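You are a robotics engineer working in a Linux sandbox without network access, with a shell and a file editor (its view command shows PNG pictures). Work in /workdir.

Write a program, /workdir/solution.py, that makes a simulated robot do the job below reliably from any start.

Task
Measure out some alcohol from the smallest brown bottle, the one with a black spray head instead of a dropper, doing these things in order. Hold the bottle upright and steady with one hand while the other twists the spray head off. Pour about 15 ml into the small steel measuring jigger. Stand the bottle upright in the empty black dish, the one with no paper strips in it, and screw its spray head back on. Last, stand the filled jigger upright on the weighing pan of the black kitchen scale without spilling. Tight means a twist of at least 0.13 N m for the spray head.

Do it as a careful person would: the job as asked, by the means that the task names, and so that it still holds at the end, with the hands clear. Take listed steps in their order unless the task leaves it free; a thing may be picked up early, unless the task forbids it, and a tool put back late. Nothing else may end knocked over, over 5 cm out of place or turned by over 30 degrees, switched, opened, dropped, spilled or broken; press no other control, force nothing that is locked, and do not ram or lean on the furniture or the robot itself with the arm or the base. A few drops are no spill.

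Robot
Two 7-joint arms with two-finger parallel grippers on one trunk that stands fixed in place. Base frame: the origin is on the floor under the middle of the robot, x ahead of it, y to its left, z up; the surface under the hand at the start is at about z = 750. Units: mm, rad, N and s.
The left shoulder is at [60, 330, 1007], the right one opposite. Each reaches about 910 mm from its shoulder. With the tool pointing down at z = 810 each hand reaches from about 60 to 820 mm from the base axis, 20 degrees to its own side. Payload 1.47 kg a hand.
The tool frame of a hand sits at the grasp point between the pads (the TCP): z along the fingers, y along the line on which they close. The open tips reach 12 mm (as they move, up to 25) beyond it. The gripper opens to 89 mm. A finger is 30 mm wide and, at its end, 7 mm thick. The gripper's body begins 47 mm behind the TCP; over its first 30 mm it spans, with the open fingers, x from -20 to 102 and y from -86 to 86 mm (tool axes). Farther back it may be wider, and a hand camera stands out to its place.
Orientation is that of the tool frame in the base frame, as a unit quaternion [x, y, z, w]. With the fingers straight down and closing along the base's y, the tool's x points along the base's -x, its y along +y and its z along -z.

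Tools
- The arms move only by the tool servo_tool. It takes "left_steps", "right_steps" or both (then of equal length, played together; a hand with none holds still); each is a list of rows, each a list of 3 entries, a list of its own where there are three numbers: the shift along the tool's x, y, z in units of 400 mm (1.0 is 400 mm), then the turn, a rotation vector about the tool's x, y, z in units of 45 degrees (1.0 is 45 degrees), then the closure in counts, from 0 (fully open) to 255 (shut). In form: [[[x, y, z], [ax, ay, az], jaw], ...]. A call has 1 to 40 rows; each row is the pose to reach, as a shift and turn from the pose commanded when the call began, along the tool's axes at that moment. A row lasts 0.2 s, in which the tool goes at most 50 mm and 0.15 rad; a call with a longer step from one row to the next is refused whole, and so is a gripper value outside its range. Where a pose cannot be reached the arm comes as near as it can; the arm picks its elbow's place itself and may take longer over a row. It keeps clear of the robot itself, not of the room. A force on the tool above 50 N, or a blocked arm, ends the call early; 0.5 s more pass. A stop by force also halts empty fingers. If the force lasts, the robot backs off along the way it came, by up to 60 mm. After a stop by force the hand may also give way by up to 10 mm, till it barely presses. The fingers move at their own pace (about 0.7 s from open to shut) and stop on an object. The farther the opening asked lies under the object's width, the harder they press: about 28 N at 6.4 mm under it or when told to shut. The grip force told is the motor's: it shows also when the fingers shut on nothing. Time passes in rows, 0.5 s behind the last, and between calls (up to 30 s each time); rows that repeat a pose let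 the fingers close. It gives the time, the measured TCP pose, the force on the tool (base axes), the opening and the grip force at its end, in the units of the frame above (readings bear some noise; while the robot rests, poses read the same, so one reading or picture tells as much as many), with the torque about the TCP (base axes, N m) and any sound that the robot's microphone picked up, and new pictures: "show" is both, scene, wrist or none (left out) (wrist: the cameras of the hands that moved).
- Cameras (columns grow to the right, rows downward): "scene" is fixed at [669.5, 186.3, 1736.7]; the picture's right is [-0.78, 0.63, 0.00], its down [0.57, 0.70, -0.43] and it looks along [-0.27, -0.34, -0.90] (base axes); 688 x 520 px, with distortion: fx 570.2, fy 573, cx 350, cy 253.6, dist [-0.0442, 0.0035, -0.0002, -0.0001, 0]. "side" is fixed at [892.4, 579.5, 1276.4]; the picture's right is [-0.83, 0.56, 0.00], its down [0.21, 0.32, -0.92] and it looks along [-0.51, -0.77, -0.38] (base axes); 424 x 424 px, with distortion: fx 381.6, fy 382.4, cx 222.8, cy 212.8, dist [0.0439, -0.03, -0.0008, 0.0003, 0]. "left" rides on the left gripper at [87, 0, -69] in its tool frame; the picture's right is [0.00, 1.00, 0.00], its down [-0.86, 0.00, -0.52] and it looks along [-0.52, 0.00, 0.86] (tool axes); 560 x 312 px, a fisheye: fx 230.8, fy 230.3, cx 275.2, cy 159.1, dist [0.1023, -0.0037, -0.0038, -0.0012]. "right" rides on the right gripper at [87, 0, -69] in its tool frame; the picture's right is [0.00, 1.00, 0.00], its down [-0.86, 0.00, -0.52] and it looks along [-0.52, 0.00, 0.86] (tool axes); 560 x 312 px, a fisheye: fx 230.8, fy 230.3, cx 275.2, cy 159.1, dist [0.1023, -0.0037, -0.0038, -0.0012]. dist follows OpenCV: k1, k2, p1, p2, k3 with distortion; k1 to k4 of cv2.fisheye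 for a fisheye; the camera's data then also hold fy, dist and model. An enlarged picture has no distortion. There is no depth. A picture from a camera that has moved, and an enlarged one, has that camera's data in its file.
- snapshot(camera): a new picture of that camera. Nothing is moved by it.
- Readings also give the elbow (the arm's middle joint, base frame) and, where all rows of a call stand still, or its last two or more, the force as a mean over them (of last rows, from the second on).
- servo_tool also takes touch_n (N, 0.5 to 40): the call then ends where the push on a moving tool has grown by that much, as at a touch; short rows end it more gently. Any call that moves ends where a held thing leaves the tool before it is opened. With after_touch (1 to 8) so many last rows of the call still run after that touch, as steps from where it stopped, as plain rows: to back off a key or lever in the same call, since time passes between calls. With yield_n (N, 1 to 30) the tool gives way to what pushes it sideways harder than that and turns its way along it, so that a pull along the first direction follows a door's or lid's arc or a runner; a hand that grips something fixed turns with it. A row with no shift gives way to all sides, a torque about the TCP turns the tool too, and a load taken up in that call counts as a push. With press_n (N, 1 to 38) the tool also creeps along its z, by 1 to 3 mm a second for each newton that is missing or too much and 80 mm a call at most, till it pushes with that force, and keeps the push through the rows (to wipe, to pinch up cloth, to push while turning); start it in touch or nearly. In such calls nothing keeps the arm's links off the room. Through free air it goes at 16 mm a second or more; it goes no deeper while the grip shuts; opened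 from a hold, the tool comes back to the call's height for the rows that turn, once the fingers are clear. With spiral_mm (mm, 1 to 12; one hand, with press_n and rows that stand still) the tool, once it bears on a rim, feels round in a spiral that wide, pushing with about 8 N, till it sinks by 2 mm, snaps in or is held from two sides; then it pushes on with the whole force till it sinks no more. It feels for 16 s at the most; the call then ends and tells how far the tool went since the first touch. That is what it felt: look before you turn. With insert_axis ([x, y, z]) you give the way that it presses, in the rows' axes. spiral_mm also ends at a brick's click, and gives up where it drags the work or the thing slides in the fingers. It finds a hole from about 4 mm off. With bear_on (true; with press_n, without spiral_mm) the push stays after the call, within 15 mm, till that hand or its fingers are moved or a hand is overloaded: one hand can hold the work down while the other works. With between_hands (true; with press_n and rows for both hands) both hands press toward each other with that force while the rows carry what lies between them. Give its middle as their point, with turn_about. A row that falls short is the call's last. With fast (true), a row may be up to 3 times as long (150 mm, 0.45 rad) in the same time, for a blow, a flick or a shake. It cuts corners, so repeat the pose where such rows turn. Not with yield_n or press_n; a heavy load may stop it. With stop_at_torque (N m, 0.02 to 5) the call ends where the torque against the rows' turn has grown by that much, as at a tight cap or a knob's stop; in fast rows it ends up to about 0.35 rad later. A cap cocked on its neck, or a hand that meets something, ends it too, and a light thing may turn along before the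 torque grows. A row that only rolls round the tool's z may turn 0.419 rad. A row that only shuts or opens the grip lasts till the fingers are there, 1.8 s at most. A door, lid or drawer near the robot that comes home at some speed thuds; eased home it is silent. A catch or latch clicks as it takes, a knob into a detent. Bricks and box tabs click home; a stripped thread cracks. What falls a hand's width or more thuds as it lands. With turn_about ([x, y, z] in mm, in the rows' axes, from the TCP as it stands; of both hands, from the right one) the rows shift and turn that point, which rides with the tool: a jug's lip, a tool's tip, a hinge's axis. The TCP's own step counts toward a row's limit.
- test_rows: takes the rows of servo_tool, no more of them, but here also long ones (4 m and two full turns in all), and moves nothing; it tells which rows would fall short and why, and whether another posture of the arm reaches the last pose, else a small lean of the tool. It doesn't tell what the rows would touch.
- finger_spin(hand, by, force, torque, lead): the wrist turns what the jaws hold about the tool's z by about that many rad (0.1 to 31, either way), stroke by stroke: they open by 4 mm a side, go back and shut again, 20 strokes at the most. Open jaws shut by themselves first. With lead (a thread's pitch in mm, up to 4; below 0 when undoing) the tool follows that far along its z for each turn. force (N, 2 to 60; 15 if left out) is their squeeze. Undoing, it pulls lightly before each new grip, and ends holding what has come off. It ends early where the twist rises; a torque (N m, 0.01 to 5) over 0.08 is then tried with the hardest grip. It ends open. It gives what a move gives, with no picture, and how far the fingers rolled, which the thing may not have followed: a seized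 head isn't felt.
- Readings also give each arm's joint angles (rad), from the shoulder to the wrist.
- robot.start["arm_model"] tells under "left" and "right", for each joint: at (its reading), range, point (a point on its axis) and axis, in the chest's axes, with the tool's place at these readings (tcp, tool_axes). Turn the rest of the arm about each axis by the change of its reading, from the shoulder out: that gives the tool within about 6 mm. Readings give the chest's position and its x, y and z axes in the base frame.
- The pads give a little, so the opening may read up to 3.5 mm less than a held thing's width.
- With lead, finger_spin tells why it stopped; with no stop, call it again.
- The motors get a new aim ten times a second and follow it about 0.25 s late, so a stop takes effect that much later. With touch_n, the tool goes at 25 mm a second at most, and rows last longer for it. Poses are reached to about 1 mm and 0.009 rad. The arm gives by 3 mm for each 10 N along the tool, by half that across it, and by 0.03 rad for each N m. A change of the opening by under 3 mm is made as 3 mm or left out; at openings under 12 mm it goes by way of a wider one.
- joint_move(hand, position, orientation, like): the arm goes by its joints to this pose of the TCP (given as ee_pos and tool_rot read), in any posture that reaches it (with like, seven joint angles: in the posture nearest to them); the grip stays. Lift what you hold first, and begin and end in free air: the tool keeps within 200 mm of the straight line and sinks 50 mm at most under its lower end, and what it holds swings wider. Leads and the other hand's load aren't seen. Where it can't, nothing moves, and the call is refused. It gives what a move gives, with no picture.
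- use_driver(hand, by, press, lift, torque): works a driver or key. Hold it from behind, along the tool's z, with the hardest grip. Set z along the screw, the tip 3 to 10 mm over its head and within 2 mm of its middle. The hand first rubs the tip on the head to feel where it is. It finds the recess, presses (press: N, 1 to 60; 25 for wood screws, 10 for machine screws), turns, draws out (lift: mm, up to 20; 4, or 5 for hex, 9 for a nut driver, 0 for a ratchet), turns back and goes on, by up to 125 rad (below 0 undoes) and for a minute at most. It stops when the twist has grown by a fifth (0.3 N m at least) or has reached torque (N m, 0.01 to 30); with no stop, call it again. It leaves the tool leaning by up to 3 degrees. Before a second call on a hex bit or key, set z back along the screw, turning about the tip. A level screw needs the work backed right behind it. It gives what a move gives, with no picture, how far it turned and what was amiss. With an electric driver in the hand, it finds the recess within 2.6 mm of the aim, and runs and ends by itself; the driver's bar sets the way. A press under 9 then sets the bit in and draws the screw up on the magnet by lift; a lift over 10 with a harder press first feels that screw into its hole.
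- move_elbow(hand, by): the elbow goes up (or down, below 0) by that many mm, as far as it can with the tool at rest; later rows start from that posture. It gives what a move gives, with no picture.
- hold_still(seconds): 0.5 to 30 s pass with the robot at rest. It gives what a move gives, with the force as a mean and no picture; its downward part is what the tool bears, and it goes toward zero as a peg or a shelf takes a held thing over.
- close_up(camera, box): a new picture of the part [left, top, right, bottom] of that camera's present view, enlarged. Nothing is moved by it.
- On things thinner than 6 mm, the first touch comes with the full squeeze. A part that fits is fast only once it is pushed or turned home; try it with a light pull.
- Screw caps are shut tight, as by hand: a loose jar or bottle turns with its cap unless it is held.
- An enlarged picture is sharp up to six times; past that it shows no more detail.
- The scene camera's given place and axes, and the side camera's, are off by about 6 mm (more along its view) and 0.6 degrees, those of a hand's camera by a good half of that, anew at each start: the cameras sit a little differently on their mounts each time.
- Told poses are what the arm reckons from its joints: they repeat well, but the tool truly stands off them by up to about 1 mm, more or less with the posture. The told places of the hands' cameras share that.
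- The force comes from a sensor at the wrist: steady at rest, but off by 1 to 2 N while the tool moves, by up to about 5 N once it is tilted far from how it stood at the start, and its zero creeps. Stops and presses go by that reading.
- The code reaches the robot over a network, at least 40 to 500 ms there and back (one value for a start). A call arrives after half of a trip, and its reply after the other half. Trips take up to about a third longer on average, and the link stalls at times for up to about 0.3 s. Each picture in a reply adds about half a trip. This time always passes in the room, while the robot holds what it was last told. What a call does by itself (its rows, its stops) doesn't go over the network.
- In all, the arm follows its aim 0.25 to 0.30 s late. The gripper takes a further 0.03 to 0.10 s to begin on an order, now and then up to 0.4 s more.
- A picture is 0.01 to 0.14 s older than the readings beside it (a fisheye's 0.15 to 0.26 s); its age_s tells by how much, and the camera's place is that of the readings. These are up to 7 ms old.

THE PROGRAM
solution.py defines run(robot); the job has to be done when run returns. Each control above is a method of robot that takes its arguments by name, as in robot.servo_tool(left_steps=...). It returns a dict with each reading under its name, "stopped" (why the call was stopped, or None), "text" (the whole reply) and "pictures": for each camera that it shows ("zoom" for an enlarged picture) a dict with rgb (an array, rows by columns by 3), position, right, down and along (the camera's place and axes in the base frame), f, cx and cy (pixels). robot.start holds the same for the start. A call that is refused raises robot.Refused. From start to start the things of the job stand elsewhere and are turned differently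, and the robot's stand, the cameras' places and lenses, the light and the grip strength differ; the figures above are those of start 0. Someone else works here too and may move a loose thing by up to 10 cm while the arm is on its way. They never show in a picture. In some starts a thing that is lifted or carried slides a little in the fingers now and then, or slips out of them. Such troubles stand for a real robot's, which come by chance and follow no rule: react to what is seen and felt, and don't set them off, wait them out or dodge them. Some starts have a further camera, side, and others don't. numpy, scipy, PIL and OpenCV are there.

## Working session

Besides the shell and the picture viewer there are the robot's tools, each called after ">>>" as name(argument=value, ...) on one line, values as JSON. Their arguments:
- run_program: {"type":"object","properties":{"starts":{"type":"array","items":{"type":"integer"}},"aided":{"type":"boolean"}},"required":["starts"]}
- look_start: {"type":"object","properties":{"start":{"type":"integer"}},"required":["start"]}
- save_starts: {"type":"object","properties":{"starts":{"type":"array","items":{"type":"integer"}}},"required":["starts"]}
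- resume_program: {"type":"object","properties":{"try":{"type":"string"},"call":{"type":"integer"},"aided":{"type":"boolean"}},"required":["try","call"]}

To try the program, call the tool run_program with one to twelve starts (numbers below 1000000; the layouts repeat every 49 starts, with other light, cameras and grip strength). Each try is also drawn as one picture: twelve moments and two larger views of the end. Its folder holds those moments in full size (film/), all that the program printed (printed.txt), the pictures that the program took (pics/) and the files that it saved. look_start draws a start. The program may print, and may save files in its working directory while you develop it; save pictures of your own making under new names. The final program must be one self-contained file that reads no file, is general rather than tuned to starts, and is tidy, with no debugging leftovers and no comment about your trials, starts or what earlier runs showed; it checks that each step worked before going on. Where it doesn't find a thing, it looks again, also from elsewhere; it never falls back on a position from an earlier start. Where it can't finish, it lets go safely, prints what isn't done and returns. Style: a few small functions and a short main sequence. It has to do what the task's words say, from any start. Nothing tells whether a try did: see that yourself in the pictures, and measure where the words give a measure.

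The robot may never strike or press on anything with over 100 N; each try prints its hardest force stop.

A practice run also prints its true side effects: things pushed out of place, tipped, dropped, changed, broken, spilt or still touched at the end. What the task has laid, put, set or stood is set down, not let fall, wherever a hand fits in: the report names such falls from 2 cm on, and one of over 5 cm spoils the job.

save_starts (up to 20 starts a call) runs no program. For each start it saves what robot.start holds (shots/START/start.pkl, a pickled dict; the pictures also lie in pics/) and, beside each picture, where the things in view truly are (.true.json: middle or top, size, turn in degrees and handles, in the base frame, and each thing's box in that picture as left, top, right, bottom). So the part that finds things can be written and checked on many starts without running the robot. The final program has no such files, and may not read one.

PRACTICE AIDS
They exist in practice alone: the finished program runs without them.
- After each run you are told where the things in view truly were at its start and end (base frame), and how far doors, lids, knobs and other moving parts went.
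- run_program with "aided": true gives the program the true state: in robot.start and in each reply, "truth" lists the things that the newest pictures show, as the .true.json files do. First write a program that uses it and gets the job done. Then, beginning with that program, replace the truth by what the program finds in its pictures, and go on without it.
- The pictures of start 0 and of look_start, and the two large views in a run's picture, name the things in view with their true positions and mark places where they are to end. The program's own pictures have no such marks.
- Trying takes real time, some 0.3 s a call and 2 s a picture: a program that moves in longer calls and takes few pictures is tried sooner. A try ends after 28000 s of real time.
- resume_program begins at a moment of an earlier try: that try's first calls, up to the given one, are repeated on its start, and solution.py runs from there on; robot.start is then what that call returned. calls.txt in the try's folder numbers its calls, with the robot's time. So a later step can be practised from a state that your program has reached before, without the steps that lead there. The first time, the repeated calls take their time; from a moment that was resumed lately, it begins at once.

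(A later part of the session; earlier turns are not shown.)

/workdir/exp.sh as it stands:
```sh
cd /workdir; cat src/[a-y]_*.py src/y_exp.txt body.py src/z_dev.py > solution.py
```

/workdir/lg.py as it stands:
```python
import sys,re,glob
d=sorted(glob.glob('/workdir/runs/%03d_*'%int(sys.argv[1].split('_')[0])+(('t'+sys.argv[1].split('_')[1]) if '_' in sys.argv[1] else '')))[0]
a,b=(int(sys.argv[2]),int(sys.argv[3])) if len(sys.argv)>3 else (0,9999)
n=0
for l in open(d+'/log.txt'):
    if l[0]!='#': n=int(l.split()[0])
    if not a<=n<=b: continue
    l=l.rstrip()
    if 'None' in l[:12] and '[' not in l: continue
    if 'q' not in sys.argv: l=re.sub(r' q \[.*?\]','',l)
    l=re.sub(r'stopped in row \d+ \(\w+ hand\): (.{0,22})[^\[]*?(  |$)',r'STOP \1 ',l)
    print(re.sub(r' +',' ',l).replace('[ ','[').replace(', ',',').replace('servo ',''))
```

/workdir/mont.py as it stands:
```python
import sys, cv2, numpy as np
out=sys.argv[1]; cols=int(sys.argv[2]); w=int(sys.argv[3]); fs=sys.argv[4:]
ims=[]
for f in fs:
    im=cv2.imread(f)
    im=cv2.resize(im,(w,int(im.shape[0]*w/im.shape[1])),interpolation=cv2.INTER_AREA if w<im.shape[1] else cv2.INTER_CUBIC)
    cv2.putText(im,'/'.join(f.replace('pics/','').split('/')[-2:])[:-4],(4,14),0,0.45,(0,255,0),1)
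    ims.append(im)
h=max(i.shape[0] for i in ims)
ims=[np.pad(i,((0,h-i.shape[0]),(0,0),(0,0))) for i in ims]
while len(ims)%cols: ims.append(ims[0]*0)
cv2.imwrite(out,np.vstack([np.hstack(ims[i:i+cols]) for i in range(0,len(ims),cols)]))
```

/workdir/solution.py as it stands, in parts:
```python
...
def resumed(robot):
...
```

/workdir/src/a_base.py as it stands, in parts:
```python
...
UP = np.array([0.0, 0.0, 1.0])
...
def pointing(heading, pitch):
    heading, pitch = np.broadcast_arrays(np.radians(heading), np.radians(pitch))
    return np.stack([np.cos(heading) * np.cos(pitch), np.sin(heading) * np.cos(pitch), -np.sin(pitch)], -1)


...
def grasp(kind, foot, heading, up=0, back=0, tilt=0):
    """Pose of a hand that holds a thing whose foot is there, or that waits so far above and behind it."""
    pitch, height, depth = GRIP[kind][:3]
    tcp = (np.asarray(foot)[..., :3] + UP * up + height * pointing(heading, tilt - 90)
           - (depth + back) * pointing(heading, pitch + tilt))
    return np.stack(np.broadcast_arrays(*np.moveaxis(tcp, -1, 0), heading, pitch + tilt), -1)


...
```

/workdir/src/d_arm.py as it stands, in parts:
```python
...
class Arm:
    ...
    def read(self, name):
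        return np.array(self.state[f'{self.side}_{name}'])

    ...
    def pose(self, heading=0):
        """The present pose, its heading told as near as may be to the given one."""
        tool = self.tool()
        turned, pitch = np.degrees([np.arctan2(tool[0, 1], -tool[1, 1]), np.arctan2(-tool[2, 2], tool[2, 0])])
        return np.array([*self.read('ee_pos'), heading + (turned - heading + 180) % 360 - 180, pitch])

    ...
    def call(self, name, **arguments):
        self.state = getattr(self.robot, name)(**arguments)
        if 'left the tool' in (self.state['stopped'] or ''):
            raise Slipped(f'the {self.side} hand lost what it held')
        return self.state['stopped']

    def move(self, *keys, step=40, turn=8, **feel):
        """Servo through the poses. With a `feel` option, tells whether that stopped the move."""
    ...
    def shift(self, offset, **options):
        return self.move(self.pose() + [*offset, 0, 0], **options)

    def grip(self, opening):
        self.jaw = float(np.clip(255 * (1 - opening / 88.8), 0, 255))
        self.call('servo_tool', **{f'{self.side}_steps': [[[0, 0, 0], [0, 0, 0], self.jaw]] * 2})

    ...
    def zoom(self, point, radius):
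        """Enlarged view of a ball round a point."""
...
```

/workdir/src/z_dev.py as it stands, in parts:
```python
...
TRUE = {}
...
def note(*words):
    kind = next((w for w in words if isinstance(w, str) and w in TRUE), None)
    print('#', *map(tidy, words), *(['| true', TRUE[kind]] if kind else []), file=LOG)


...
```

```bash
cd /workdir && sed -n '/^START/,/development only/p' runs/019_start0/solution.py | head -30; python lg.py 19 | cut -c1-260; cat runs/019_start0/printed.txt | head -30
```

```text
START=0
def run(robot):
    scene=resumed(robot); a=scene.arms[1]; P=np.array([428,-166,755.,0]); hd=-29.3
    for off in ([0,0],[1.5,0],[0,-2.5],[-2,2],[3.5,0]):
        place=P+[*off,0,0]; note('OFF',off)
        a.move(grasp('head',place,hd+35,16),step=5)
        a.move(grasp('head',place,hd+35,-2),step=1.5,touch_n=3)
        a.call('servo_tool',right_steps=[[[0,0,0],[0,0,0],255]]*3,press_n=8,spiral_mm=4); note(a.state['text'].split('\n')[-1])
        a.shift(UP*18,step=4,touch_n=5)


# ---------------------------------------------------------------- development only
# OFF (0 0)
1 246.2 r [428.3 -165.7 863.8 6. 90.1] F [-0.2 -0.8 0.7] Tz 0.01 w 22.1 head[427,-166,781,0,-12]
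2 247.9 r [427.9 -166. 859.7 6. 90.1] F [0. 0.4 0.1] Tz 0.01 w 22.1 STOP the force on the tool bottle[427,-166,755,0,-71] head[427,-166,777,0,-12]
3 265.6 r [429.9 -167.5 851.1 6. 89.9] F [-3.3 6.4 8.1] Tz -0.02 w 22.1 the right tool went since the first touch bottle[429,-167,755,0,-71] head[429,-167,768,0,-12]
# chest axes: [[1.0,0.0,0.0001],[0.0,1.0,-0.0001],[-0.0001,0.0001,1.0]]
4 266.8 r [428.4 -169.5 851.5 5.8 90.1] F [-0.7 0. 0.7] Tz 0.02 w 22.1 STOP the force on the tool bottle[427,-170,755,0,-71] head[427,-170,769,0,-12]
# OFF (1.50 0)
5 268.3 r [429.6 -165.9 864.7 5.8 90.1] F [-0.8 -0.4 0.5] Tz 0.01 w 22.1 bottle[427,-169,755,0,-71] head[428,-166,782,0,-12]
6 270.0 r [429.7 -165.3 860.2 5.8 90.1] F [-0.8 -0.5 0.9] Tz 0.0 w 22.1 STOP the force on the tool bottle[428,-169,755,0,-71] head[429,-166,777,1,-12]
7 280.4 r [428.7 -169.4 851.2 4.9 90.4] F [-1.5 -0.5 1.4] Tz 0.02 w 22.1 STOP it sank and bears agai bottle[428,-170,755,0,-71] head[428,-170,768,0,-13]
# STOP it sank and bears agai 
8 281.6 r [429.1 -170.1 852.7 4.9 90.6] F [-1.2 -1.3 -0.3] Tz 0.0 w 22.1 STOP the force on the tool bottle[428,-170,756,0,-71] head[428,-170,770,1,-13]
# OFF (0 -2.50)
9 283.0 r [428.6 -167.6 864.1 5.8 90. ] F [-0.6 -0.9 0.5] Tz 0.0 w 22.1 bottle[427,-171,756,0,-72] head[428,-168,781,0,-12]
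10 284.8 r [427.9 -167.8 859.7 5.8 90. ] F [-0.5 -0.9 1.4] Tz 0.01 w 22.1 STOP the force on the tool bottle[427,-170,755,0,-72] head[427,-168,777,0,-12]
11 302.1 r [427.9 -167.3 859.4 5.8 89.8] F [-0.4 -0.3 9.5] Tz 0.0 w 22.1 the right tool went since the first touch
# chest axes: [[1.0,0.0,0.0001],[0.0,1.0,0.0],[-0.0001,0.0,1.0]]
12 304.0 r [425.7 -168.2 874.3 5.8 89.8] F [-0.5 -0.5 0.4] Tz 0.0 w 22.1 head[424,-169,792,0,-12]
# OFF (-2 2)
13 305.4 r [426.5 -164.8 864.1 5.3 90.1] F [1.1 -3. 1.4] Tz 0.01 w 22.1 bottle[427,-169,755,0,-72] head[425,-165,781,1,-13]
14 307.0 r [426.2 -164.7 860.3 5.7 90. ] F [0.4 -2.6 1.1] Tz 0.01 w 22.1 STOP the force on the tool bottle[426,-169,755,0,-72] head[425,-165,778,0,-12]
15 318.4 r [427.2 -169. 851.1 4.8 90. ] F [0.2 -0.4 1. ] Tz 0.0 w 22.1 STOP it sank and bears agai head[426,-169,768,0,-13]
# STOP it sank and bears agai 
16 319.6 r [426.9 -169.4 853.5 4.7 90. ] F [-0.7 -0.5 0.4] Tz 0.02 w 22.1 STOP the force on the tool bottle[425,-170,757,0,-72] head[426,-170,771,0,-13]
# OFF (3.50 0)
17 321.1 r [430.8 -166.5 863.4 5.7 90.4] F [-2.3 -2.3 -0.5] Tz 0.0 w 22.1 bottle[427,-169,757,0,-72] head[429,-167,781,1,-12]
18 322.7 r [431.3 -165.5 860.1 5.7 90. ] F [-1.5 -1. -0.1] Tz 0.0 w 22.1 STOP the force on the tool bottle[427,-169,755,1,-72] head[430,-166,778,1,-12]
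19 339.9 r [431.8 -168.5 859.5 5.4 89.4] F [0.6 -1.8 8.7] Tz 0.02 w 22.1 the right tool went since the first touch bottle[427,-168,755,0,-72] head[430,-169,777,1,-12]
# chest axes: [[1.0,0.0,0.0],[0.0,1.0,0.0],[0.0,0.0,1.0]]
20 341.8 r [429.6 -168.5 873.7 6.4 89.8] F [-0.1 -0.7 0.4] Tz 0.0 w 22.1 bottle[427,-169,756,0,-72] head[428,-169,791,1,-12]
```

```bash
cd /workdir && python lg.py 21 | cut -c1-200
```

```text
# OFF (0 0)
1 246.6 r [437.4 -165.1 864.3 5.9 100.1] F [-0.8 -0.8 0.1] Tz -0.01 w 22.1 bottle[428,-165,755,0,-71] head[429,-166,781,10,-12]
2 248.4 r [436.6 -165.3 859.3 5.9 100.1] F [-1. -0.2 1.3] Tz 0.01 w 22.1 STOP the force on the tool head[429,-166,775,10,-12]
3 252.0 r [426.7 -165.3 854.3 6. 89.7] F [1.6 1.9 0.7] Tz 0.01 w 22.1 bottle[426,-166,755,0,-71] head[426,-166,771,0,-12]
# DONE 11.71 6.30
4 253.7 r [426.7 -165.3 854.3 6. 89.7] F [2. 1.6 0.6] Tz 0.01 w 22.1
5 255.3 r [426.9 -166. 851.4 5.5 90. ] F [0.5 0.9 1. ] Tz 0.02 w 22.1 STOP the force on the tool head[426,-166,768,0,-12]
6 257.1 r [426.7 -166.5 869.2 5.5 90.3] F [-0.6 -0.4 0.3] Tz 0.0 w 22.1 head[426,-167,786,1,-12]
# OFF (2 0)
7 258.6 r [436.5 -165.3 864.7 5.9 100. ] F [-2.9 -0.7 1.1] Tz 0.01 w 22.1 bottle[427,-166,755,0,-71] head[429,-166,781,10,-12]
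8 260.4 r [436.3 -165.5 859. 5.9 99.6] F [-2.7 -0.6 -0.1] Tz 0.0 w 22.1 STOP the force on the tool bottle[428,-166,755,1,-71] head[429,-166,776,10,-12]
9 263.9 r [426.9 -165.3 854. 5.4 90. ] F [1.8 0.3 1.3] Tz 0.01 w 22.1 bottle[426,-166,755,0,-71] head[426,-166,771,0,-12]
# DONE 11.41 6.00
10 265.6 r [426.8 -165.3 853.9 5.4 90. ] F [1.9 0.3 1. ] Tz 0.01 w 22.1
11 267.0 r [428. -165.2 850.9 5.4 90.1] F [0.5 0. 1.3] Tz 0.01 w 22.1 STOP the force on the tool bottle[427,-166,755,0,-71] head[427,-166,768,0,-12]
12 268.9 r [427.5 -166.2 869.2 5.4 90.2] F [-0.7 -0.4 0.2] Tz 0.01 w 22.1 head[426,-167,787,0,-12]
# OFF (0 -2.50)
13 270.4 r [435.6 -167.2 863.8 6.1 99.7] F [-1.9 0.4 0.9] Tz -0.01 w 22.1 head[428,-168,781,10,-12]
14 271.8 r [435.8 -167.8 861.5 5.5 100.1] F [-0.9 -0.8 0.2] Tz -0.01 w 22.1 STOP the force on the tool head[428,-169,778,10,-12]
15 275.5 r [425.9 -168.2 859.5 6. 89.7] F [0.6 -0.2 4.7] Tz -0.01 w 22.1 bottle[426,-166,755,0,-71] head[425,-168,777,0,-12]
# DONE 13.91 11.50
16 277.2 r [425.8 -168.2 859.5 6. 89.7] F [0.6 -0.1 4.7] Tz 0.0 w 22.1 head[425,-169,777,0,-12]
17 278.4 r [425. -168.4 859.5 6. 89.8] F [-0.7 0.4 1.5] Tz 0.01 w 22.1 STOP the force on the tool 
18 280.2 r [425. -168.6 877.3 5.8 90.1] F [-0.6 -0.8 0.3] Tz 0.0 w 22.1 head[424,-169,795,1,-12]
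# OFF (-2 2)
19 282.1 r [433.2 -163.1 864.6 5.7 99.8] F [-0.4 -0.4 0.1] Tz -0.01 w 22.1 head[425,-164,781,10,-12]
20 284.1 r [433.7 -163.9 858.9 5.8 100.1] F [-0.8 -1.3 0.9] Tz 0.0 w 22.1 STOP the force on the tool head[426,-165,776,10,-12]
21 287.9 r [422.5 -163.5 859.5 5.6 89.8] F [1.4 -2.6 4.9] Tz 0.02 w 22.1 bottle[423,-166,755,0,-71] head[422,-164,777,0,-12]
# DONE 11.31 11.50
22 289.6 r [422.6 -163.5 859.4 5.6 89.8] F [1.7 -2.7 4.7] Tz 0.02 w 22.1
23 290.7 r [421.4 -163.9 859.3 5.6 89.8] F [-0.5 -0.5 1.1] Tz 0.01 w 22.1 STOP the force on the tool bottle[424,-166,755,0,-71] head[421,-164,777,0,-12]
24 292.6 r [421.1 -163.9 877. 5.6 90.1] F [-0.8 -0.7 0.5] Tz 0.0 w 22.1 head[420,-164,794,0,-12]
# OFF (-2.50 0)
25 294.5 r [431.2 -164.8 864.9 5.6 99.9] F [-0.8 -1.1 0.6] Tz -0.02 w 22.1 bottle[423,-166,755,0,-71] head[423,-166,781,10,-12]
26 296.4 r [430.8 -165.1 858.3 5.8 99.9] F [-0.5 -0.9 1.3] Tz 0.0 w 22.1 STOP the force on the tool head[423,-166,775,10,-12]
27 300.1 r [419.8 -166.6 851.1 5.6 89.6] F [4.5 -0.1 -0.5] Tz 0.01 w 22.1 bottle[420,-167,755,0,-71] head[420,-167,769,0,-12]
# DONE 10.71 3.10
28 301.8 r [419.9 -166.6 851.1 5.6 89.6] F [4.4 -0.5 -1.4] Tz 0.01 w 22.1
29 302.9 r [419.9 -166.3 850.9 5.7 89.8] F [0.4 -1.4 0.7] Tz 0.01 w 22.1 STOP the force on the tool bottle[419,-167,755,0,-71] head[419,-166,768,0,-12]
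30 304.8 r [419.2 -166.3 868.6 5.7 90.1] F [-0.6 -0.7 0.5] Tz 0.01 w 22.1 bottle[420,-167,755,0,-71] head[419,-166,786,0,-12]
# OFF (0 2)
31 306.3 r [428.9 -164.5 864.7 5.8 100. ] F [-0.5 -0.7 0.6] Tz 0.0 w 22.1 head[422,-165,781,10,-12]
32 308.1 r [428.2 -164.4 858.9 5.8 100. ] F [-1.4 -1.3 1.4] Tz 0.0 w 22.1 STOP the force on the tool head[421,-166,775,10,-12]
33 311.6 r [419.2 -165.1 859.4 5.6 89.9] F [0.9 -0.4 3.4] Tz 0.01 w 22.1 bottle[419,-166,755,0,-71] head[419,-165,777,0,-12]
# DONE 11.31 11.40
34 313.2 r [419.2 -165.1 859.4 5.6 89.9] F [0.9 -0.4 3.6] Tz 0.01 w 22.1 bottle[420,-166,755,0,-71]
35 314.3 r [419. -164.9 859.4 5.6 90.1] F [-0.2 -0.8 0.7] Tz 0.01 w 22.1 STOP the force on the tool 
36 316.2 r [418.5 -165. 877.7 5.6 90. ] F [-0.4 -0.5 -0.1] Tz 0.0 w 22.1 bottle[420,-166,755,0,-72] head[418,-165,795,0,-12]
# OFF (2 -2)
37 318.2 r [430.5 -166.3 864.2 5.8 100.2] F [-3.3 0.5 0.5] Tz -0.01 w 22.1 bottle[422,-167,755,0,-71] head[423,-167,780,10,-12]
38 319.5 r [431.5 -166.7 862.9 5.7 100.2] F [-2.1 -0.3 0.5] Tz -0.01 w 22.1 STOP the force on the tool head[424,-168,780,10,-12]
39 323.3 r [419.8 -167.8 854.5 5.8 89.7] F [1.8 1.8 1.4] Tz 0.01 w 22.1 bottle[420,-168,755,0,-72] head[420,-168,772,0,-12]
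# DONE 15.31 6.50
40 325.0 r [419.8 -167.8 854.3 5.8 89.7] F [2.1 1.9 0.9] Tz 0.01 w 22.1
41 326.6 r [420.5 -167.8 850.8 5.8 89.8] F [-0.1 1.3 1.1] Tz 0.0 w 22.1 STOP the force on the tool head[420,-168,768,0,-12]
42 328.4 r [420.4 -169.2 869.1 5.8 89.8] F [-0.8 -0.4 0.1] Tz 0.0 w 22.1 head[420,-169,787,0,-12]
```

```bash
cd /workdir && cat > body.py <<'EOF'
START=0
def collar(place,heading,up,ahead=0,tilt=0):
    foot=place[:3]+UP*(69+up)+ahead*pointing(heading,0)-69*pointing(heading,tilt-90)
    return grasp('head',foot,heading,tilt=tilt)
def run(robot):
    scene=resumed(robot); h,a=scene.arms; hd=-29.3
    P=np.array([428,-166,755.,0])
    for up,ah,t in ((45,0,0),(30,0,0),(18,0,0),(15,4,10)):
        a.move(collar(P,hd,up,ah,t),step=5)
        h.zoom(P[:3]+UP*85,25); a.zoom(P[:3]+UP*85,25)
EOF
sh exp.sh
```

```text
(no output)
```

>>> resume_program(try="018_start0", call=155, aided=true)

```text
start 0: the program ran to its end; ended at 253 s after 12 calls; force stops 0; side effects: spray is still touched; spray/cap is still touched; picture: runs/025_start0/film.png
truly, at the start (base frame, mm): spray bottle middle [725.0, -194.0, 790.0], turned -50.0 degrees; jigger middle [768.0, -117.0, 793.0], turned 130.0 degrees; empty dish middle [425.0, -166.0, 765.0], turned -12.0 degrees; kitchen scale pan top [388.0, 80.0, 768.0], turned -90.0 degrees; kitchen scale middle [370.0, 80.0, 759.0], turned -90.0 degrees; kitchen scale tare button middle [284.0, 25.0, 769.0], slid to -0.0 (shut 0.0, open 2.0); spray button middle [725.0, -194.0, 854.0], slid to -0.0 (shut 0.0, open 4.0)
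truly, at the end (base frame, mm): spray bottle middle [428.0, -165.0, 795.0], turned -71.0 degrees; jigger middle [559.0, -71.0, 793.0], turned 156.0 degrees; empty dish middle [425.0, -166.0, 765.0], turned -12.0 degrees; kitchen scale pan top [388.0, 80.0, 768.0], turned -90.0 degrees; spray button middle [436.0, -171.0, 873.0], slid to -0.0 (shut 0.0, open 4.0); spray head middle [428.0, -166.0, 821.0], turned -47.0 degrees; kitchen scale tare button middle [284.0, 25.0, 769.0], slid to -0.0 (shut 0.0, open 2.0); kitchen scale middle [370.0, 80.0, 759.0], turned -90.0 degrees; record card middle [598.0, 64.0, 751.0], turned -88.0 degrees; paper straw middle [695.0, -34.0, 754.0], turned -92.0 degrees; scent strip middle [733.0, -349.0, 783.0], turned -120.0 degrees; wipe sachet middle [759.0, -33.0, 751.0], turned 172.0 degrees; dish with the black cherry strip middle [768.0, -311.0, 765.0], turned -90.0 degrees; scent strip middle [762.0, -353.0, 779.0], turned -100.0 degrees; candle jar middle [689.0, -451.0, 798.0], turned -20.0 degrees; scent strip middle [775.0, -355.0, 780.0], turned -97.0 degrees
truly, parts that move: kitchen scale tare button slides from 0 (shut) to 2 (open) mm: -0 at the start, -0 to -0 on the way, -0 at the end; spray button slides from 0 (shut) to 4 (open) mm: -0 at the start, -0 to -0 on the way, -0 at the end
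```

```bash
cd /workdir && python mont.py v/a.png 4 400 $(ls runs/025_start0/pics/*zoom.png | tail -8)
```

```text
(no output)
```

View /workdir/v/a.png

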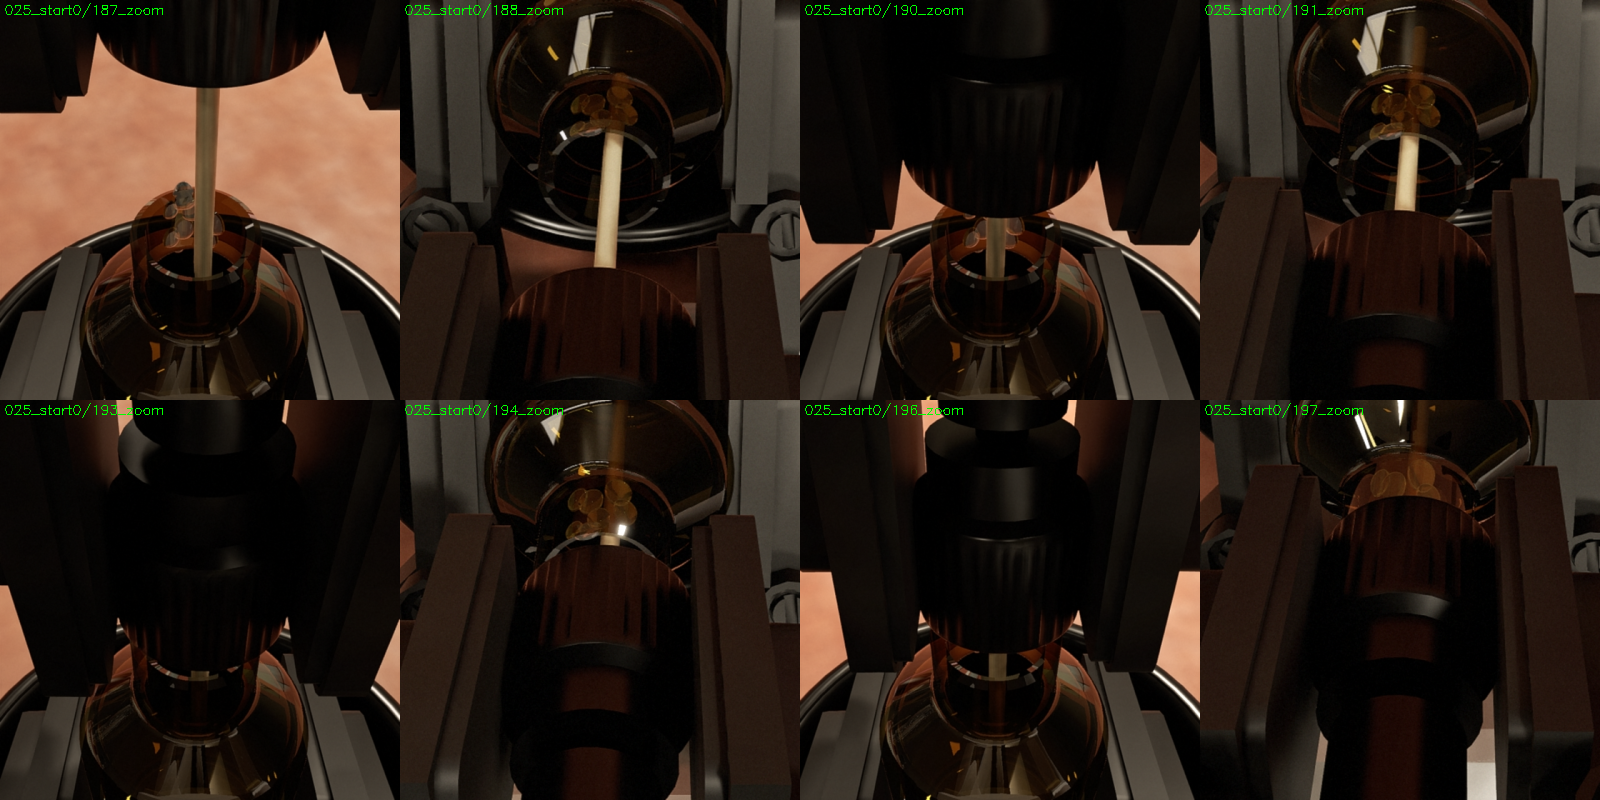

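```bash
cd /workdir && cat > body.py <<'EOF'
START=0
def collar(place,heading,up,ahead=0,tilt=0):
    foot=place[:3]+UP*(69+up)+ahead*pointing(heading,0)-69*pointing(heading,tilt-90)
    return grasp('head',foot,heading,tilt=tilt)
def trial(a,h,place,hd,mode):
    a.move(collar(place,hd,18,0),collar(place,hd,17,3,10),step=5)
    a.move(collar(place,hd,4,3,10),step=1.5,touch_n=3)
    up=a.pose()[2]-collar(place,hd,0,3,10)[2]
    if mode=='p10':
        a.move(collar(place,hd,up,3.1,10),collar(place,hd,up,-2,10),collar(place,hd,up-1.5,-2,0),step=0.7,turn=1.5,press_n=10)
    if mode in('swing','loose'):
        if mode=='loose': h.grip(44)
        a.move(collar(place,hd+25,up,2,10),collar(place,hd-25,up,0,10),collar(place,hd,up,-1.5,10),step=2,turn=6,press_n=8 if mode=='swing' else 4)
        a.move(collar(place,hd,up-1.5,-1.5,0),step=1,turn=1.5,press_n=8 if mode=='swing' else 3)
    return up
def run(robot):
    scene=resumed(robot); h,a=scene.arms; hd=-29.3
    f,s=pointing(hd,0),pointing(hd+90,0)
    for mode in ('p10','swing','loose'):
      for off in ([0,0],[2,0],[0,-2.5],[-2,2],[-2.5,0],[0,2.5],[2,-2],[2,2],[-2,-2],[0,1.3]):
        P=np.array([*TRUE['bottle'][:2],755.,0])+[.6,.3,0,0]
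        place=P+[*(off[0]*f+off[1]*s),0]
        up=trial(a,h,place,hd,mode)
        mid=a.pose()[2]-848; F=a.read('ft_force')
        h.grip(0)
        a.shift(-UP*12,step=1.5,touch_n=3)
        note('DONE',mode,off,up,mid,a.pose()[2]-848,F,'bottle',TRUE['head'])
        a.shift(UP*(868-a.pose()[2]),step=4,touch_n=20)
        h.grip(46)
        h.move(grasp('bottle',np.array([*TRUE['bottle'][:2],755.]),hd),step=2)
        h.grip(0)
        h.shift(UP*2); b=np.array([*TRUE['bottle'][:2],755.]); d=np.array([428,-166,755])-b
        a.shift(d/2); h.shift(d); a.shift(d/2); h.shift(-UP*2)
EOF
sh exp.sh
```

```text
(no output)
```

>>> resume_program(try="018_start0", call=155, aided=true)

```text
start 0: the program ran to its end; ended at 567 s after 209 calls; force stops 0; side effects: spray/cap is still touched; dish near is still touched; picture: runs/026_start0/film.png
truly, at the start (base frame, mm): spray bottle middle [725.0, -194.0, 790.0], turned -50.0 degrees; jigger middle [768.0, -117.0, 793.0], turned 130.0 degrees; empty dish middle [425.0, -166.0, 765.0], turned -12.0 degrees; kitchen scale pan top [388.0, 80.0, 768.0], turned -90.0 degrees; kitchen scale middle [370.0, 80.0, 759.0], turned -90.0 degrees; kitchen scale tare button middle [284.0, 25.0, 769.0], slid to -0.0 (shut 0.0, open 2.0); spray button middle [725.0, -194.0, 854.0], slid to -0.0 (shut 0.0, open 4.0)
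truly, at the end (base frame, mm): spray bottle middle [426.0, -164.0, 813.0], turned -75.0 degrees; jigger middle [559.0, -71.0, 793.0], turned 156.0 degrees; empty dish middle [425.0, -166.0, 765.0], turned -12.0 degrees; kitchen scale pan top [388.0, 80.0, 768.0], turned -90.0 degrees; spray button middle [424.0, -163.0, 880.0], slid to -0.0 (shut 0.0, open 4.0); spray head middle [426.0, -164.0, 827.0], turned -53.0 degrees; kitchen scale tare button middle [284.0, 25.0, 769.0], slid to -0.0 (shut 0.0, open 2.0); kitchen scale middle [370.0, 80.0, 759.0], turned -90.0 degrees; record card middle [598.0, 64.0, 751.0], turned -88.0 degrees; paper straw middle [695.0, -34.0, 754.0], turned -92.0 degrees; wipe sachet middle [759.0, -33.0, 751.0], turned 172.0 degrees; scent strip middle [733.0, -349.0, 783.0], turned -120.0 degrees; dish with the black cherry strip middle [768.0, -311.0, 765.0], turned -90.0 degrees; scent strip middle [762.0, -353.0, 779.0], turned -100.0 degrees; candle jar middle [689.0, -451.0, 798.0], turned -20.0 degrees; scent strip middle [775.0, -355.0, 780.0], turned -97.0 degrees
truly, parts that move: kitchen scale tare button slides from 0 (shut) to 2 (open) mm: -0 at the start, -0 to -0 on the way, -0 at the end; spray button slides from 0 (shut) to 4 (open) mm: -0 at the start, -0 to -0 on the way, -0 at the end
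FAILED the left hand could not go where it should
```

```bash
cd /workdir && grep -E "DONE|FAIL" runs/026_start0/log.txt
```

```text
# DONE p10 (0 0) 10.96 12.10 11.70 [ 2.  -3.9  9.5] bottle (426 -165 777 0 -47) | true [427, -165, 755, 0, -71]
# DONE p10 (2 0) 11.26 12.00 12.00 [ 1.2 -4.   9.2] bottle (430 -165 777 0 -47) | true [429, -166, 755, 0, -72]
# DONE p10 (0 -2.50) 11.66 3.40 3.40 [ 0.4 -3.3 12.1] bottle (426 -167 768 0 -47) | true [426, -167, 755, 0, -73]
# DONE p10 (-2 2) 11.86 12.00 12.10 [ 0.6 -2.6  9. ] bottle (428 -162 777 1 -47) | true [428, -165, 755, 0, -74]
# DONE p10 (-2.50 0) 11.06 3.10 3.10 [-0.3 -5.3 11. ] bottle (426 -165 768 0 -48) | true [426, -165, 755, 0, -75]
# DONE p10 (0 2.50) 12.26 11.80 11.90 [ 0.7 -4.7 10.7] bottle (431 -163 777 0 -48) | true [428, -165, 755, 0, -75]
# DONE p10 (2 -2) 13.46 11.40 11.80 [ 0.4 -2.5 10.7] bottle (431 -168 777 1 -48) | true [429, -167, 755, 0, -75]
# DONE p10 (2 2) 14.46 11.90 12.00 [-0.9 -3.8 11. ] bottle (432 -165 777 0 -48) | true [429, -167, 755, 0, -75]
# DONE p10 (-2 -2) 11.76 3.00 2.90 [-1.2 -3.6 12.9] bottle (425 -166 768 0 -48) | true [425, -166, 755, 0, -75]
# DONE p10 (0 1.30) 11.86 11.60 11.80 [ 1.6 -3.5  8.6] bottle (431 -164 777 0 -49) | true [428, -165, 755, 0, -76]
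# DONE swing (0 0) 11.16 2.90 2.90 [ 0.6 -5.1  7.6] bottle (427 -164 768 0 -49) | true [428, -164, 755, 0, -76]
# DONE swing (2 0) 13.66 11.40 11.10 [ 0.1 -1.3  6.9] bottle (430 -168 777 0 -49) | true [429, -167, 755, 0, -75]
# DONE swing (0 -2.50) 11.66 2.40 2.50 [ 2.2 -0.7  8.2] bottle (426 -167 768 0 -56) | true [426, -167, 755, 0, -76]
# DONE swing (-2 2) 11.66 2.70 2.70 [-1.  -8.1  8.2] bottle (427 -164 768 0 -56) | true [427, -164, 755, 0, -76]
# DONE swing (-2.50 0) 10.46 2.60 2.60 [ 3.1 -6.4  5.8] bottle (425 -164 768 1 -53) | true [426, -164, 755, 1, -75]
# FAILED the left hand could not go where it should
```

```bash
cd /workdir && cat > body.py <<'EOF'
START=0
def collar(place,heading,up,ahead=0,tilt=0):
    foot=place[:3]+UP*(69+up)+ahead*pointing(heading,0)-69*pointing(heading,tilt-90)
    return grasp('head',foot,heading,tilt=tilt)
def trial(a,h,place,hd,mode):
    tilt,press=mode
    a.move(collar(place,hd+35,20,0),collar(place,hd+35,16,3,tilt),step=5)
    a.move(collar(place,hd+35,4,3,tilt),step=1.5,touch_n=3)
    up=a.pose()[2]-collar(place,hd+35,0,3,tilt)[2]
    a.move(collar(place,hd+35,up,3.1,tilt),collar(place,hd-20,up,-3,tilt),collar(place,hd-35,up-1.5,-3,0),step=1,turn=4,press_n=press)
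    return up
def run(robot):
    scene=resumed(robot); h,a=scene.arms; hd=-29.3
    f,s=pointing(hd,0),pointing(hd+90,0)
    for mode in ((10,8),(10,4),(6,8)):
      for off in ([0,0],[2,0],[0,-2.5],[-2,2],[-2.5,0],[0,2.5],[2,-2],[2,2],[-2,-2],[0,1.3]):
        P=np.array([*TRUE['bottle'][:2],755.,0])+[.2,-.4,0,0]
        place=P+[*(off[0]*f+off[1]*s),0]
        up=trial(a,h,place,hd,mode)
        mid=a.pose()[2]-848; F=a.read('ft_force')
        note('DONE',mode,off,up,mid,F,a.read('wrist_torque')[2],'bottle',TRUE['head'])
        a.move(a.pose()+[0,0,3.5,0,0]); a.move(a.pose()+[0,0,1,70,0])
        while a.shift(UP*(868-a.pose()[2]),step=2,touch_n=6):
            a.grip(32); a.move(a.pose()+[0,0,-1,-70,0]); a.grip(0); a.move(a.pose()+[0,0,1,70,0])
        b=np.array([*TRUE['bottle'][:2],755.]); 
        a.move(collar(b,hd,22))
        h.grip(46)
        h.move(grasp('bottle',b,hd),step=2)
        h.grip(0)
        h.shift(UP*2); b=np.array([*TRUE['bottle'][:2],755.]); d=np.array([428,-166,755])-b
        a.shift(d/2); h.shift(d); a.shift(d/2); h.shift(-UP*2)
EOF
sh exp.sh
```

```text
(no output)
```

>>> resume_program(try="018_start0", call=155, aided=true)

```text
start 0: the program ran to its end; ended at 1044 s after 455 calls; force stops 0; side effects: spray is still touched; spray/cap is still touched; picture: runs/027_start0/film.png
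truly, at the start (base frame, mm): spray bottle middle [725.0, -194.0, 790.0], turned -50.0 degrees; jigger middle [768.0, -117.0, 793.0], turned 130.0 degrees; empty dish middle [425.0, -166.0, 765.0], turned -12.0 degrees; kitchen scale pan top [388.0, 80.0, 768.0], turned -90.0 degrees; kitchen scale middle [370.0, 80.0, 759.0], turned -90.0 degrees; kitchen scale tare button middle [284.0, 25.0, 769.0], slid to -0.0 (shut 0.0, open 2.0); spray button middle [725.0, -194.0, 854.0], slid to -0.0 (shut 0.0, open 4.0)
truly, at the end (base frame, mm): spray bottle middle [429.0, -166.0, 796.0], turned -73.0 degrees; jigger middle [559.0, -71.0, 793.0], turned 156.0 degrees; empty dish middle [425.0, -166.0, 765.0], turned -12.0 degrees; kitchen scale pan top [388.0, 80.0, 768.0], turned -90.0 degrees; spray button middle [428.0, -164.0, 883.0], slid to -0.0 (shut 0.0, open 4.0); spray head middle [432.0, -166.0, 831.0], turned -79.0 degrees; kitchen scale tare button middle [284.0, 25.0, 769.0], slid to -0.0 (shut 0.0, open 2.0); kitchen scale middle [370.0, 80.0, 759.0], turned -90.0 degrees; record card middle [598.0, 64.0, 751.0], turned -88.0 degrees; paper straw middle [695.0, -34.0, 754.0], turned -92.0 degrees; scent strip middle [733.0, -349.0, 783.0], turned -120.0 degrees; wipe sachet middle [759.0, -33.0, 751.0], turned 172.0 degrees; dish with the black cherry strip middle [768.0, -311.0, 765.0], turned -90.0 degrees; scent strip middle [762.0, -353.0, 779.0], turned -100.0 degrees; candle jar middle [689.0, -451.0, 798.0], turned -20.0 degrees; scent strip middle [775.0, -355.0, 780.0], turned -97.0 degrees
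truly, parts that move: kitchen scale tare button slides from 0 (shut) to 2 (open) mm: -0 at the start, -0 to -0 on the way, -0 at the end; spray button slides from 0 (shut) to 4 (open) mm: -0 at the start, -0 to -0 on the way, -0 at the end
```

```bash
cd /workdir && grep -E "DONE|FAIL" runs/027_start0/log.txt
```

```text
# DONE (10 8) (0 0) 11.96 11.70 [-0.4 -3.2  9.2] 0.03 bottle (428 -163 777 0 -82) | true [426, -164, 755, 0, -71]
# DONE (10 8) (2 0) 12.46 11.70 [-0.4 -5.6  9.3] 0.07 bottle (432 -166 777 0 -82) | true [429, -165, 755, 0, -72]
# DONE (10 8) (0 -2.50) 12.56 2.90 [ 1.2 -2.4  9.1] 0.02 bottle (426 -166 768 1 -83) | true [426, -166, 755, 1, -73]
# DONE (10 8) (-2 2) 10.66 8.60 [ 0.6 -2.1  5.5] 0.01 bottle (427 -161 777 1 -89) | true [427, -165, 755, 0, -73]
# DONE (10 8) (-2.50 0) 8.56 8.60 [ 0.7 -2.2  7.8] 0.01 bottle (426 -163 777 1 -89) | true [427, -165, 755, 0, -73]
# DONE (10 8) (0 2.50) 6.66 6.60 [-0.1 -3.4  7.2] 0.04 bottle (430 -163 777 1 -89) | true [429, -164, 755, 0, -75]
# DONE (10 8) (2 -2) 10.16 -1.90 [-0.3 -1.1  8.1] 0.03 bottle (427 -167 768 1 -89) | true [427, -167, 755, 0, -75]
# DONE (10 8) (2 2) 6.16 6.80 [-0.1 -3.5  7.5] 0.02 bottle (431 -164 777 1 -145) | true [430, -164, 755, 0, -75]
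# DONE (10 8) (-2 -2) 6.56 -1.40 [ 2.  -4.2  8. ] 0.02 bottle (427 -166 768 1 -144) | true [427, -166, 755, 0, -75]
# DONE (10 8) (0 1.30) 10.46 7.50 [-1.1 -2.1  9.9] 0.02 bottle (436 -169 777 1 154) | true [433, -165, 755, 1, -74]
# DONE (10 4) (0 0) 10.86 7.90 [0.8 0.3 4.1] 0.01 bottle (432 -171 778 1 154) | true [431, -167, 755, 1, -73]
# DONE (10 4) (2 0) 12.16 6.40 [0.2 2.  2.9] 0.01 bottle (434 -170 778 1 165) | true [431, -166, 755, 2, -73]
# DONE (10 4) (0 -2.50) 13.86 3.80 [1.6 0.4 5.2] 0.02 bottle (430 -170 777 2 166) | true [428, -167, 755, 1, -73]
# DONE (10 4) (-2 2) 11.46 2.00 [2.5 0.4 1.3] 0.03 bottle (430 -166 775 1 166) | true [429, -166, 755, 1, -72]
# DONE (10 4) (-2.50 0) 15.76 -2.50 [ 2.2 -0.2  4. ] 0.03 bottle (428 -166 772 2 166) | true [428, -167, 755, 1, -72]
# DONE (10 4) (0 2.50) 11.66 11.60 [-1.6  0.9  2.9] 0.01 bottle (433 -168 777 13 -116) | true [432, -165, 755, 2, -73]
# DONE (10 4) (2 -2) 11.86 12.70 [-0.4  3.6  4.7] 0.01 bottle (433 -171 778 10 -115) | true [430, -167, 754, 3, -72]
# DONE (10 4) (2 2) 12.36 11.40 [-0.3  0.9  0.6] 0.01 bottle (434 -169 777 10 -115) | true [431, -166, 754, 4, -72]
# DONE (10 4) (-2 -2) 9.96 10.70 [-0.6 -1.5  4.2] 0.01 bottle (428 -170 777 7 -115) | true [428, -166, 755, 0, -75]
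# DONE (10 4) (0 1.30) 10.26 8.80 [ 1.9 -2.6  2.5] 0.01 bottle (431 -167 775 7 -115) | true [429, -165, 755, 2, -75]
# DONE (6 8) (0 0) 11.13 11.90 [-1.1 -2.4  7.4] 0.02 bottle (432 -170 778 7 -115) | true [429, -166, 754, 3, -75]
# DONE (6 8) (2 0) 11.23 11.90 [-1.1 -2.1  7.1] 0.01 bottle (434 -170 778 7 -115) | true [431, -166, 754, 3, -75]
# DONE (6 8) (0 -2.50) 12.03 11.60 [-1.1  0.8  7.1] 0.02 bottle (430 -169 777 7 -114) | true [428, -166, 754, 5, -75]
# DONE (6 8) (-2 2) 12.53 10.80 [ 1.6 -4.1  7.2] 0.03 bottle (431 -167 776 7 -114) | true [428, -165, 754, 4, -75]
# DONE (6 8) (-2.50 0) 12.33 9.90 [ 4.7 -4.5  8. ] 0.00 bottle (430 -168 775 7 -114) | true [427, -165, 754, 4, -75]
# DONE (6 8) (0 2.50) 11.83 10.70 [ 0.  -3.4  6.2] 0.02 bottle (432 -166 776 7 -114) | true [429, -165, 754, 3, -75]
# DONE (6 8) (2 -2) 11.93 12.30 [-1.8  0.3  7.1] 0.02 bottle (431 -171 778 7 -114) | true [431, -166, 754, 4, -75]
# DONE (6 8) (2 2) 11.23 12.10 [-0.6 -2.9  6.9] 0.02 bottle (435 -168 778 8 -114) | true [432, -164, 754, 4, -74]
# DONE (6 8) (-2 -2) 11.83 10.40 [1.3 0.1 7.5] 0.02 bottle (430 -167 776 7 -114) | true [429, -166, 754, 5, -75]
# DONE (6 8) (0 1.30) 11.93 6.60 [-0.2 -4.8  7.5] -0.01 bottle (432 -167 772 6 -114) | true [429, -165, 754, 3, -73]
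```

```bash
cd /workdir && cat > body.py <<'EOF'
START=0
def collar(place,heading,up,ahead=0,tilt=0):
    foot=place[:3]+UP*(69+up)+ahead*pointing(heading,0)-69*pointing(heading,tilt-90)
    return grasp('head',foot,heading,tilt=tilt)
def run(robot):
    scene=resumed(robot); h,a=scene.arms; hd=-29.3
    f,s=pointing(hd,0),pointing(hd+90,0)
    for r,tilt,press in ((3,0,5),(3,3,5),(2,0,5)):
      for off in ([0,0],[1.5,0],[0,-1.5],[-1,1],[-1.5,0],[0,1.5],[1,-1],[1,1],[-1,-1]):
        P=np.array([*TRUE['bottle'][:2],755.,0])
        place=P+[*(off[0]*f+off[1]*s),0]
        a.move(collar(place,hd,15,0,tilt),step=5)
        a.move(collar(place,hd,6,0,tilt),step=1.5,touch_n=3)
        up=a.pose()[2]-848; t=a.state['t']
        if up>8: a.call('servo_tool',right_steps=[[[0,0,0],[0,0,0],255]]*3,press_n=press,spiral_mm=r)
        note('DONE',r,tilt,off,up,a.pose()[:3]-P[:3]-[0,0,93],a.state['t']-t,a.read('ft_force'),'bottle',TRUE['head'],(a.state['stopped'] or '')[:60])
        a.shift(UP*(866-a.pose()[2]),step=4,touch_n=20)
EOF
sh exp.sh
```

```text
(no output)
```

>>> resume_program(try="018_start0", call=155, aided=true)

```text
start 0: the program ran to its end; ended at 573 s after 107 calls; force stops 0; side effects: spray is still touched; spray/cap is still touched; picture: runs/028_start0/film.png
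truly, at the start (base frame, mm): spray bottle middle [725.0, -194.0, 790.0], turned -50.0 degrees; jigger middle [768.0, -117.0, 793.0], turned 130.0 degrees; empty dish middle [425.0, -166.0, 765.0], turned -12.0 degrees; kitchen scale pan top [388.0, 80.0, 768.0], turned -90.0 degrees; kitchen scale middle [370.0, 80.0, 759.0], turned -90.0 degrees; kitchen scale tare button middle [284.0, 25.0, 769.0], slid to -0.0 (shut 0.0, open 2.0); spray button middle [725.0, -194.0, 854.0], slid to -0.0 (shut 0.0, open 4.0)
truly, at the end (base frame, mm): spray bottle middle [430.0, -166.0, 796.0], turned -73.0 degrees; jigger middle [559.0, -71.0, 793.0], turned 156.0 degrees; empty dish middle [426.0, -166.0, 765.0], turned -12.0 degrees; kitchen scale pan top [388.0, 80.0, 768.0], turned -90.0 degrees; spray head middle [427.0, -168.0, 825.0], turned -48.0 degrees; spray button middle [427.0, -168.0, 878.0], slid to -0.0 (shut 0.0, open 4.0); kitchen scale tare button middle [284.0, 25.0, 769.0], slid to -0.0 (shut 0.0, open 2.0); kitchen scale middle [370.0, 80.0, 759.0], turned -90.0 degrees; record card middle [598.0, 64.0, 751.0], turned -88.0 degrees; paper straw middle [695.0, -34.0, 754.0], turned -92.0 degrees; scent strip middle [733.0, -349.0, 783.0], turned -120.0 degrees; wipe sachet middle [759.0, -33.0, 751.0], turned 172.0 degrees; dish with the black cherry strip middle [768.0, -311.0, 765.0], turned -90.0 degrees; scent strip middle [762.0, -353.0, 779.0], turned -100.0 degrees; candle jar middle [689.0, -451.0, 798.0], turned -20.0 degrees; scent strip middle [775.0, -355.0, 780.0], turned -97.0 degrees
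truly, parts that move: kitchen scale tare button slides from 0 (shut) to 2 (open) mm: -0 at the start, -0 to -0 on the way, -0 at the end; spray button slides from 0 (shut) to 4 (open) mm: -0 at the start, -0 to -0 on the way, -0 at the end
```

```bash
cd /workdir && grep -E "DONE|FAIL" runs/028_start0/log.txt | sed 's/stopped in row . (right hand)://'
```

```text
# DONE 3 0 (0 0) 11.50 [-1.4  0.7  3. ] 18.10 [ 3.6 -3.3  5.2] bottle (426 -165 768 0 -46)  | true [426, -165, 755, 0, -71]
# DONE 3 0 (1.50 0) 11.50 [-0.1  0.2  2.9] 6.70 [-0.5 -0.6  1.7] bottle (427 -165 768 0 -47)  it sank and bears again, or i | true [427, -165, 755, 0, -71]
# DONE 3 0 (0 -1.50) 11.50 [1.3 0.6 2.9] 5.00 [-1.1 -1.2  1.3] bottle (428 -165 768 0 -47)  it sank and bears again, or i | true [428, -165, 755, 0, -71]
# DONE 3 0 (-1 1) 11.10 [0.1 0.4 2.4] 4.10 [-0.1 -0.5  2.6] bottle (427 -165 768 0 -47)  it sank and bears again, or i | true [428, -165, 755, 0, -71]
# DONE 3 0 (-1.50 0) 11.10 [1.1 0.2 2.6] 9.40 [-0.6 -0.2  1.4] bottle (428 -165 768 0 -47)  it sank and bears again, or i | true [428, -165, 755, 0, -71]
# DONE 3 0 (0 1.50) 10.70 [1.1 0.2 2.2] 6.70 [0.9 0.5 0.8] bottle (428 -165 768 0 -47)  it sank and bears again, or i | true [428, -165, 755, 0, -71]
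# DONE 3 0 (1 -1) 10.80 [1.2 0.4 2.2] 4.30 [-0.7 -0.5  1. ] bottle (428 -165 768 0 -47)  it sank and bears again, or i | true [428, -165, 755, 0, -71]
# DONE 3 0 (1 1) 10.50 [ 2.5 -3.   1.9] 8.50 [-0.2 -0.8  1.3] bottle (429 -167 768 0 -46)  it sank and bears again, or i | true [429, -167, 755, 0, -72]
# DONE 3 0 (-1 -1) 10.20 [0.8 0.1 1.4] 5.30 [-0.5 -1.2  1.2] bottle (430 -167 768 0 -47)  it sank and bears again, or i | true [430, -167, 755, 0, -72]
# DONE 3 3 (0 0) 10.40 [2.  0.6 0.9] 12.40 [ 0.3 -0.8  0.9] bottle (430 -166 768 0 -48)  it sank and bears again, or i | true [429, -166, 755, 0, -72]
# DONE 3 3 (1.50 0) 9.20 [ 1.3 -0.1  0.7] 5.20 [-1.2 -1.7  0.7] bottle (430 -166 768 1 -47)  it sank and bears again, or i | true [429, -166, 755, 1, -72]
# DONE 3 3 (0 -1.50) 12.00 [ 2.4 -0.2  0.1] 6.40 [-0.1  0.   1.7] bottle (430 -166 768 0 -47)  it sank and bears again, or i | true [430, -166, 755, 0, -72]
# DONE 3 3 (-1 1) 8.90 [ 0.5 -0.2  0.3] 6.50 [ 0.8 -0.4  0.9] bottle (429 -166 768 0 -47)  it sank and bears again, or i | true [429, -166, 755, 0, -72]
# DONE 3 3 (-1.50 0) 8.50 [ 1.  -0.2  0.3] 5.60 [ 0.  -0.1  1.1] bottle (428 -166 768 0 -48)  it sank and bears again, or i | true [428, -166, 755, 0, -72]
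# DONE 3 3 (0 1.50) 5.60 [1.2 0.2 5.6] 0.00 [ 0.1 -1.   0.8] bottle (429 -165 774 0 -47)  | true [429, -166, 755, 0, -72]
# DONE 3 3 (1 -1) 9.20 [0.8 0.1 0.9] 4.90 [ 0.6 -1.1  1.2] bottle (428 -165 768 0 -47)  it sank and bears again, or i | true [428, -165, 755, 0, -72]
# DONE 3 3 (1 1) 9.10 [ 2.  -1.4  0.5] 6.30 [-0.2 -0.3  2. ] bottle (428 -166 768 0 -47)  it sank and bears again, or i | true [428, -166, 755, 0, -72]
# DONE 3 3 (-1 -1) 9.30 [ 1.7 -1.3  0.8] 5.80 [ 0.2 -0.5  1. ] bottle (428 -166 768 0 -48)  it sank and bears again, or i | true [428, -166, 755, 0, -72]
# DONE 2 0 (0 0) 8.80 [2.  0.2 0.2] 6.10 [-1.  -1.5  1.2] bottle (429 -165 768 1 -48)  it sank and bears again, or i | true [429, -165, 755, 1, -73]
# DONE 2 0 (1.50 0) 9.20 [2.4 0.2 0.4] 7.80 [-1.6 -1.   1.1] bottle (430 -165 768 1 -47)  it sank and bears again, or i | true [430, -165, 755, 1, -73]
# DONE 2 0 (0 -1.50) 8.90 [2.2 0.2 0.5] 7.20 [-0.3 -0.2  0.8] bottle (430 -165 768 0 -47)  it sank and bears again, or i | true [430, -165, 755, 0, -73]
# DONE 2 0 (-1 1) 9.00 [1.4 0.5 0.4] 5.60 [-0.1 -0.6  1.6] bottle (430 -164 768 1 -48)  it sank and bears again, or i | true [430, -164, 755, 0, -73]
# DONE 2 0 (-1.50 0) 8.90 [ 1.9 -0.5  0.4] 9.20 [-0.7 -0.1  1.6] bottle (430 -164 768 1 -48)  it sank and bears again, or i | true [430, -164, 755, 0, -73]
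# DONE 2 0 (0 1.50) 8.40 [ 2.5 -0.8 -0.2] 16.50 [-0.4 -0.7  1.2] bottle (431 -164 768 0 -47)  it sank and bears again, or i | true [431, -164, 755, 0, -73]
# DONE 2 0 (1 -1) 8.50 [ 1.1 -0.5  0. ] 4.40 [ 0.5 -1.3  1.3] bottle (430 -164 768 0 -48)  it sank and bears again, or i | true [430, -164, 755, 0, -73]
# DONE 2 0 (1 1) 8.40 [ 0.9 -0.9  0. ] 4.20 [ 1.2 -0.2  1.5] bottle (430 -164 768 0 -48)  it sank and bears again, or i | true [430, -164, 755, 0, -73]
# DONE 2 0 (-1 -1) 8.40 [-0.2 -3.8  8.3] 17.30 [1.1 3.5 3.8] bottle (428 -167 777 1 -47)  | true [430, -165, 755, 0, -73]
```

```bash
cd /workdir
ls runs/018_start0/pics/*.png | tail -22; cd runs/018_start0/pics; python ../../../mont.py ../../../v/a.png 3 560 172_left.png 174_left.png 215_right.png 217_right.png $(ls 2*_right.png | tail -1) $(ls 2*_zoom.png | tail -1) 108_zoom.png 115_zoom.png 180_zoom.png
```

```text
runs/018_start0/pics/150_zoom.png
runs/018_start0/pics/152_zoom.png
runs/018_start0/pics/155_zoom.png
runs/018_start0/pics/157_zoom.png
runs/018_start0/pics/159_zoom.png
runs/018_start0/pics/161_zoom.png
runs/018_start0/pics/163_zoom.png
runs/018_start0/pics/165_zoom.png
runs/018_start0/pics/167_zoom.png
runs/018_start0/pics/172_left.png
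runs/018_start0/pics/174_left.png
runs/018_start0/pics/180_zoom.png
runs/018_start0/pics/181_zoom.png
runs/018_start0/pics/191_zoom.png
runs/018_start0/pics/199_left.png
runs/018_start0/pics/200_zoom.png
runs/018_start0/pics/206_right.png
runs/018_start0/pics/207_zoom.png
runs/018_start0/pics/215_right.png
runs/018_start0/pics/217_right.png
runs/018_start0/pics/223_right.png
runs/018_start0/pics/224_zoom.png
```

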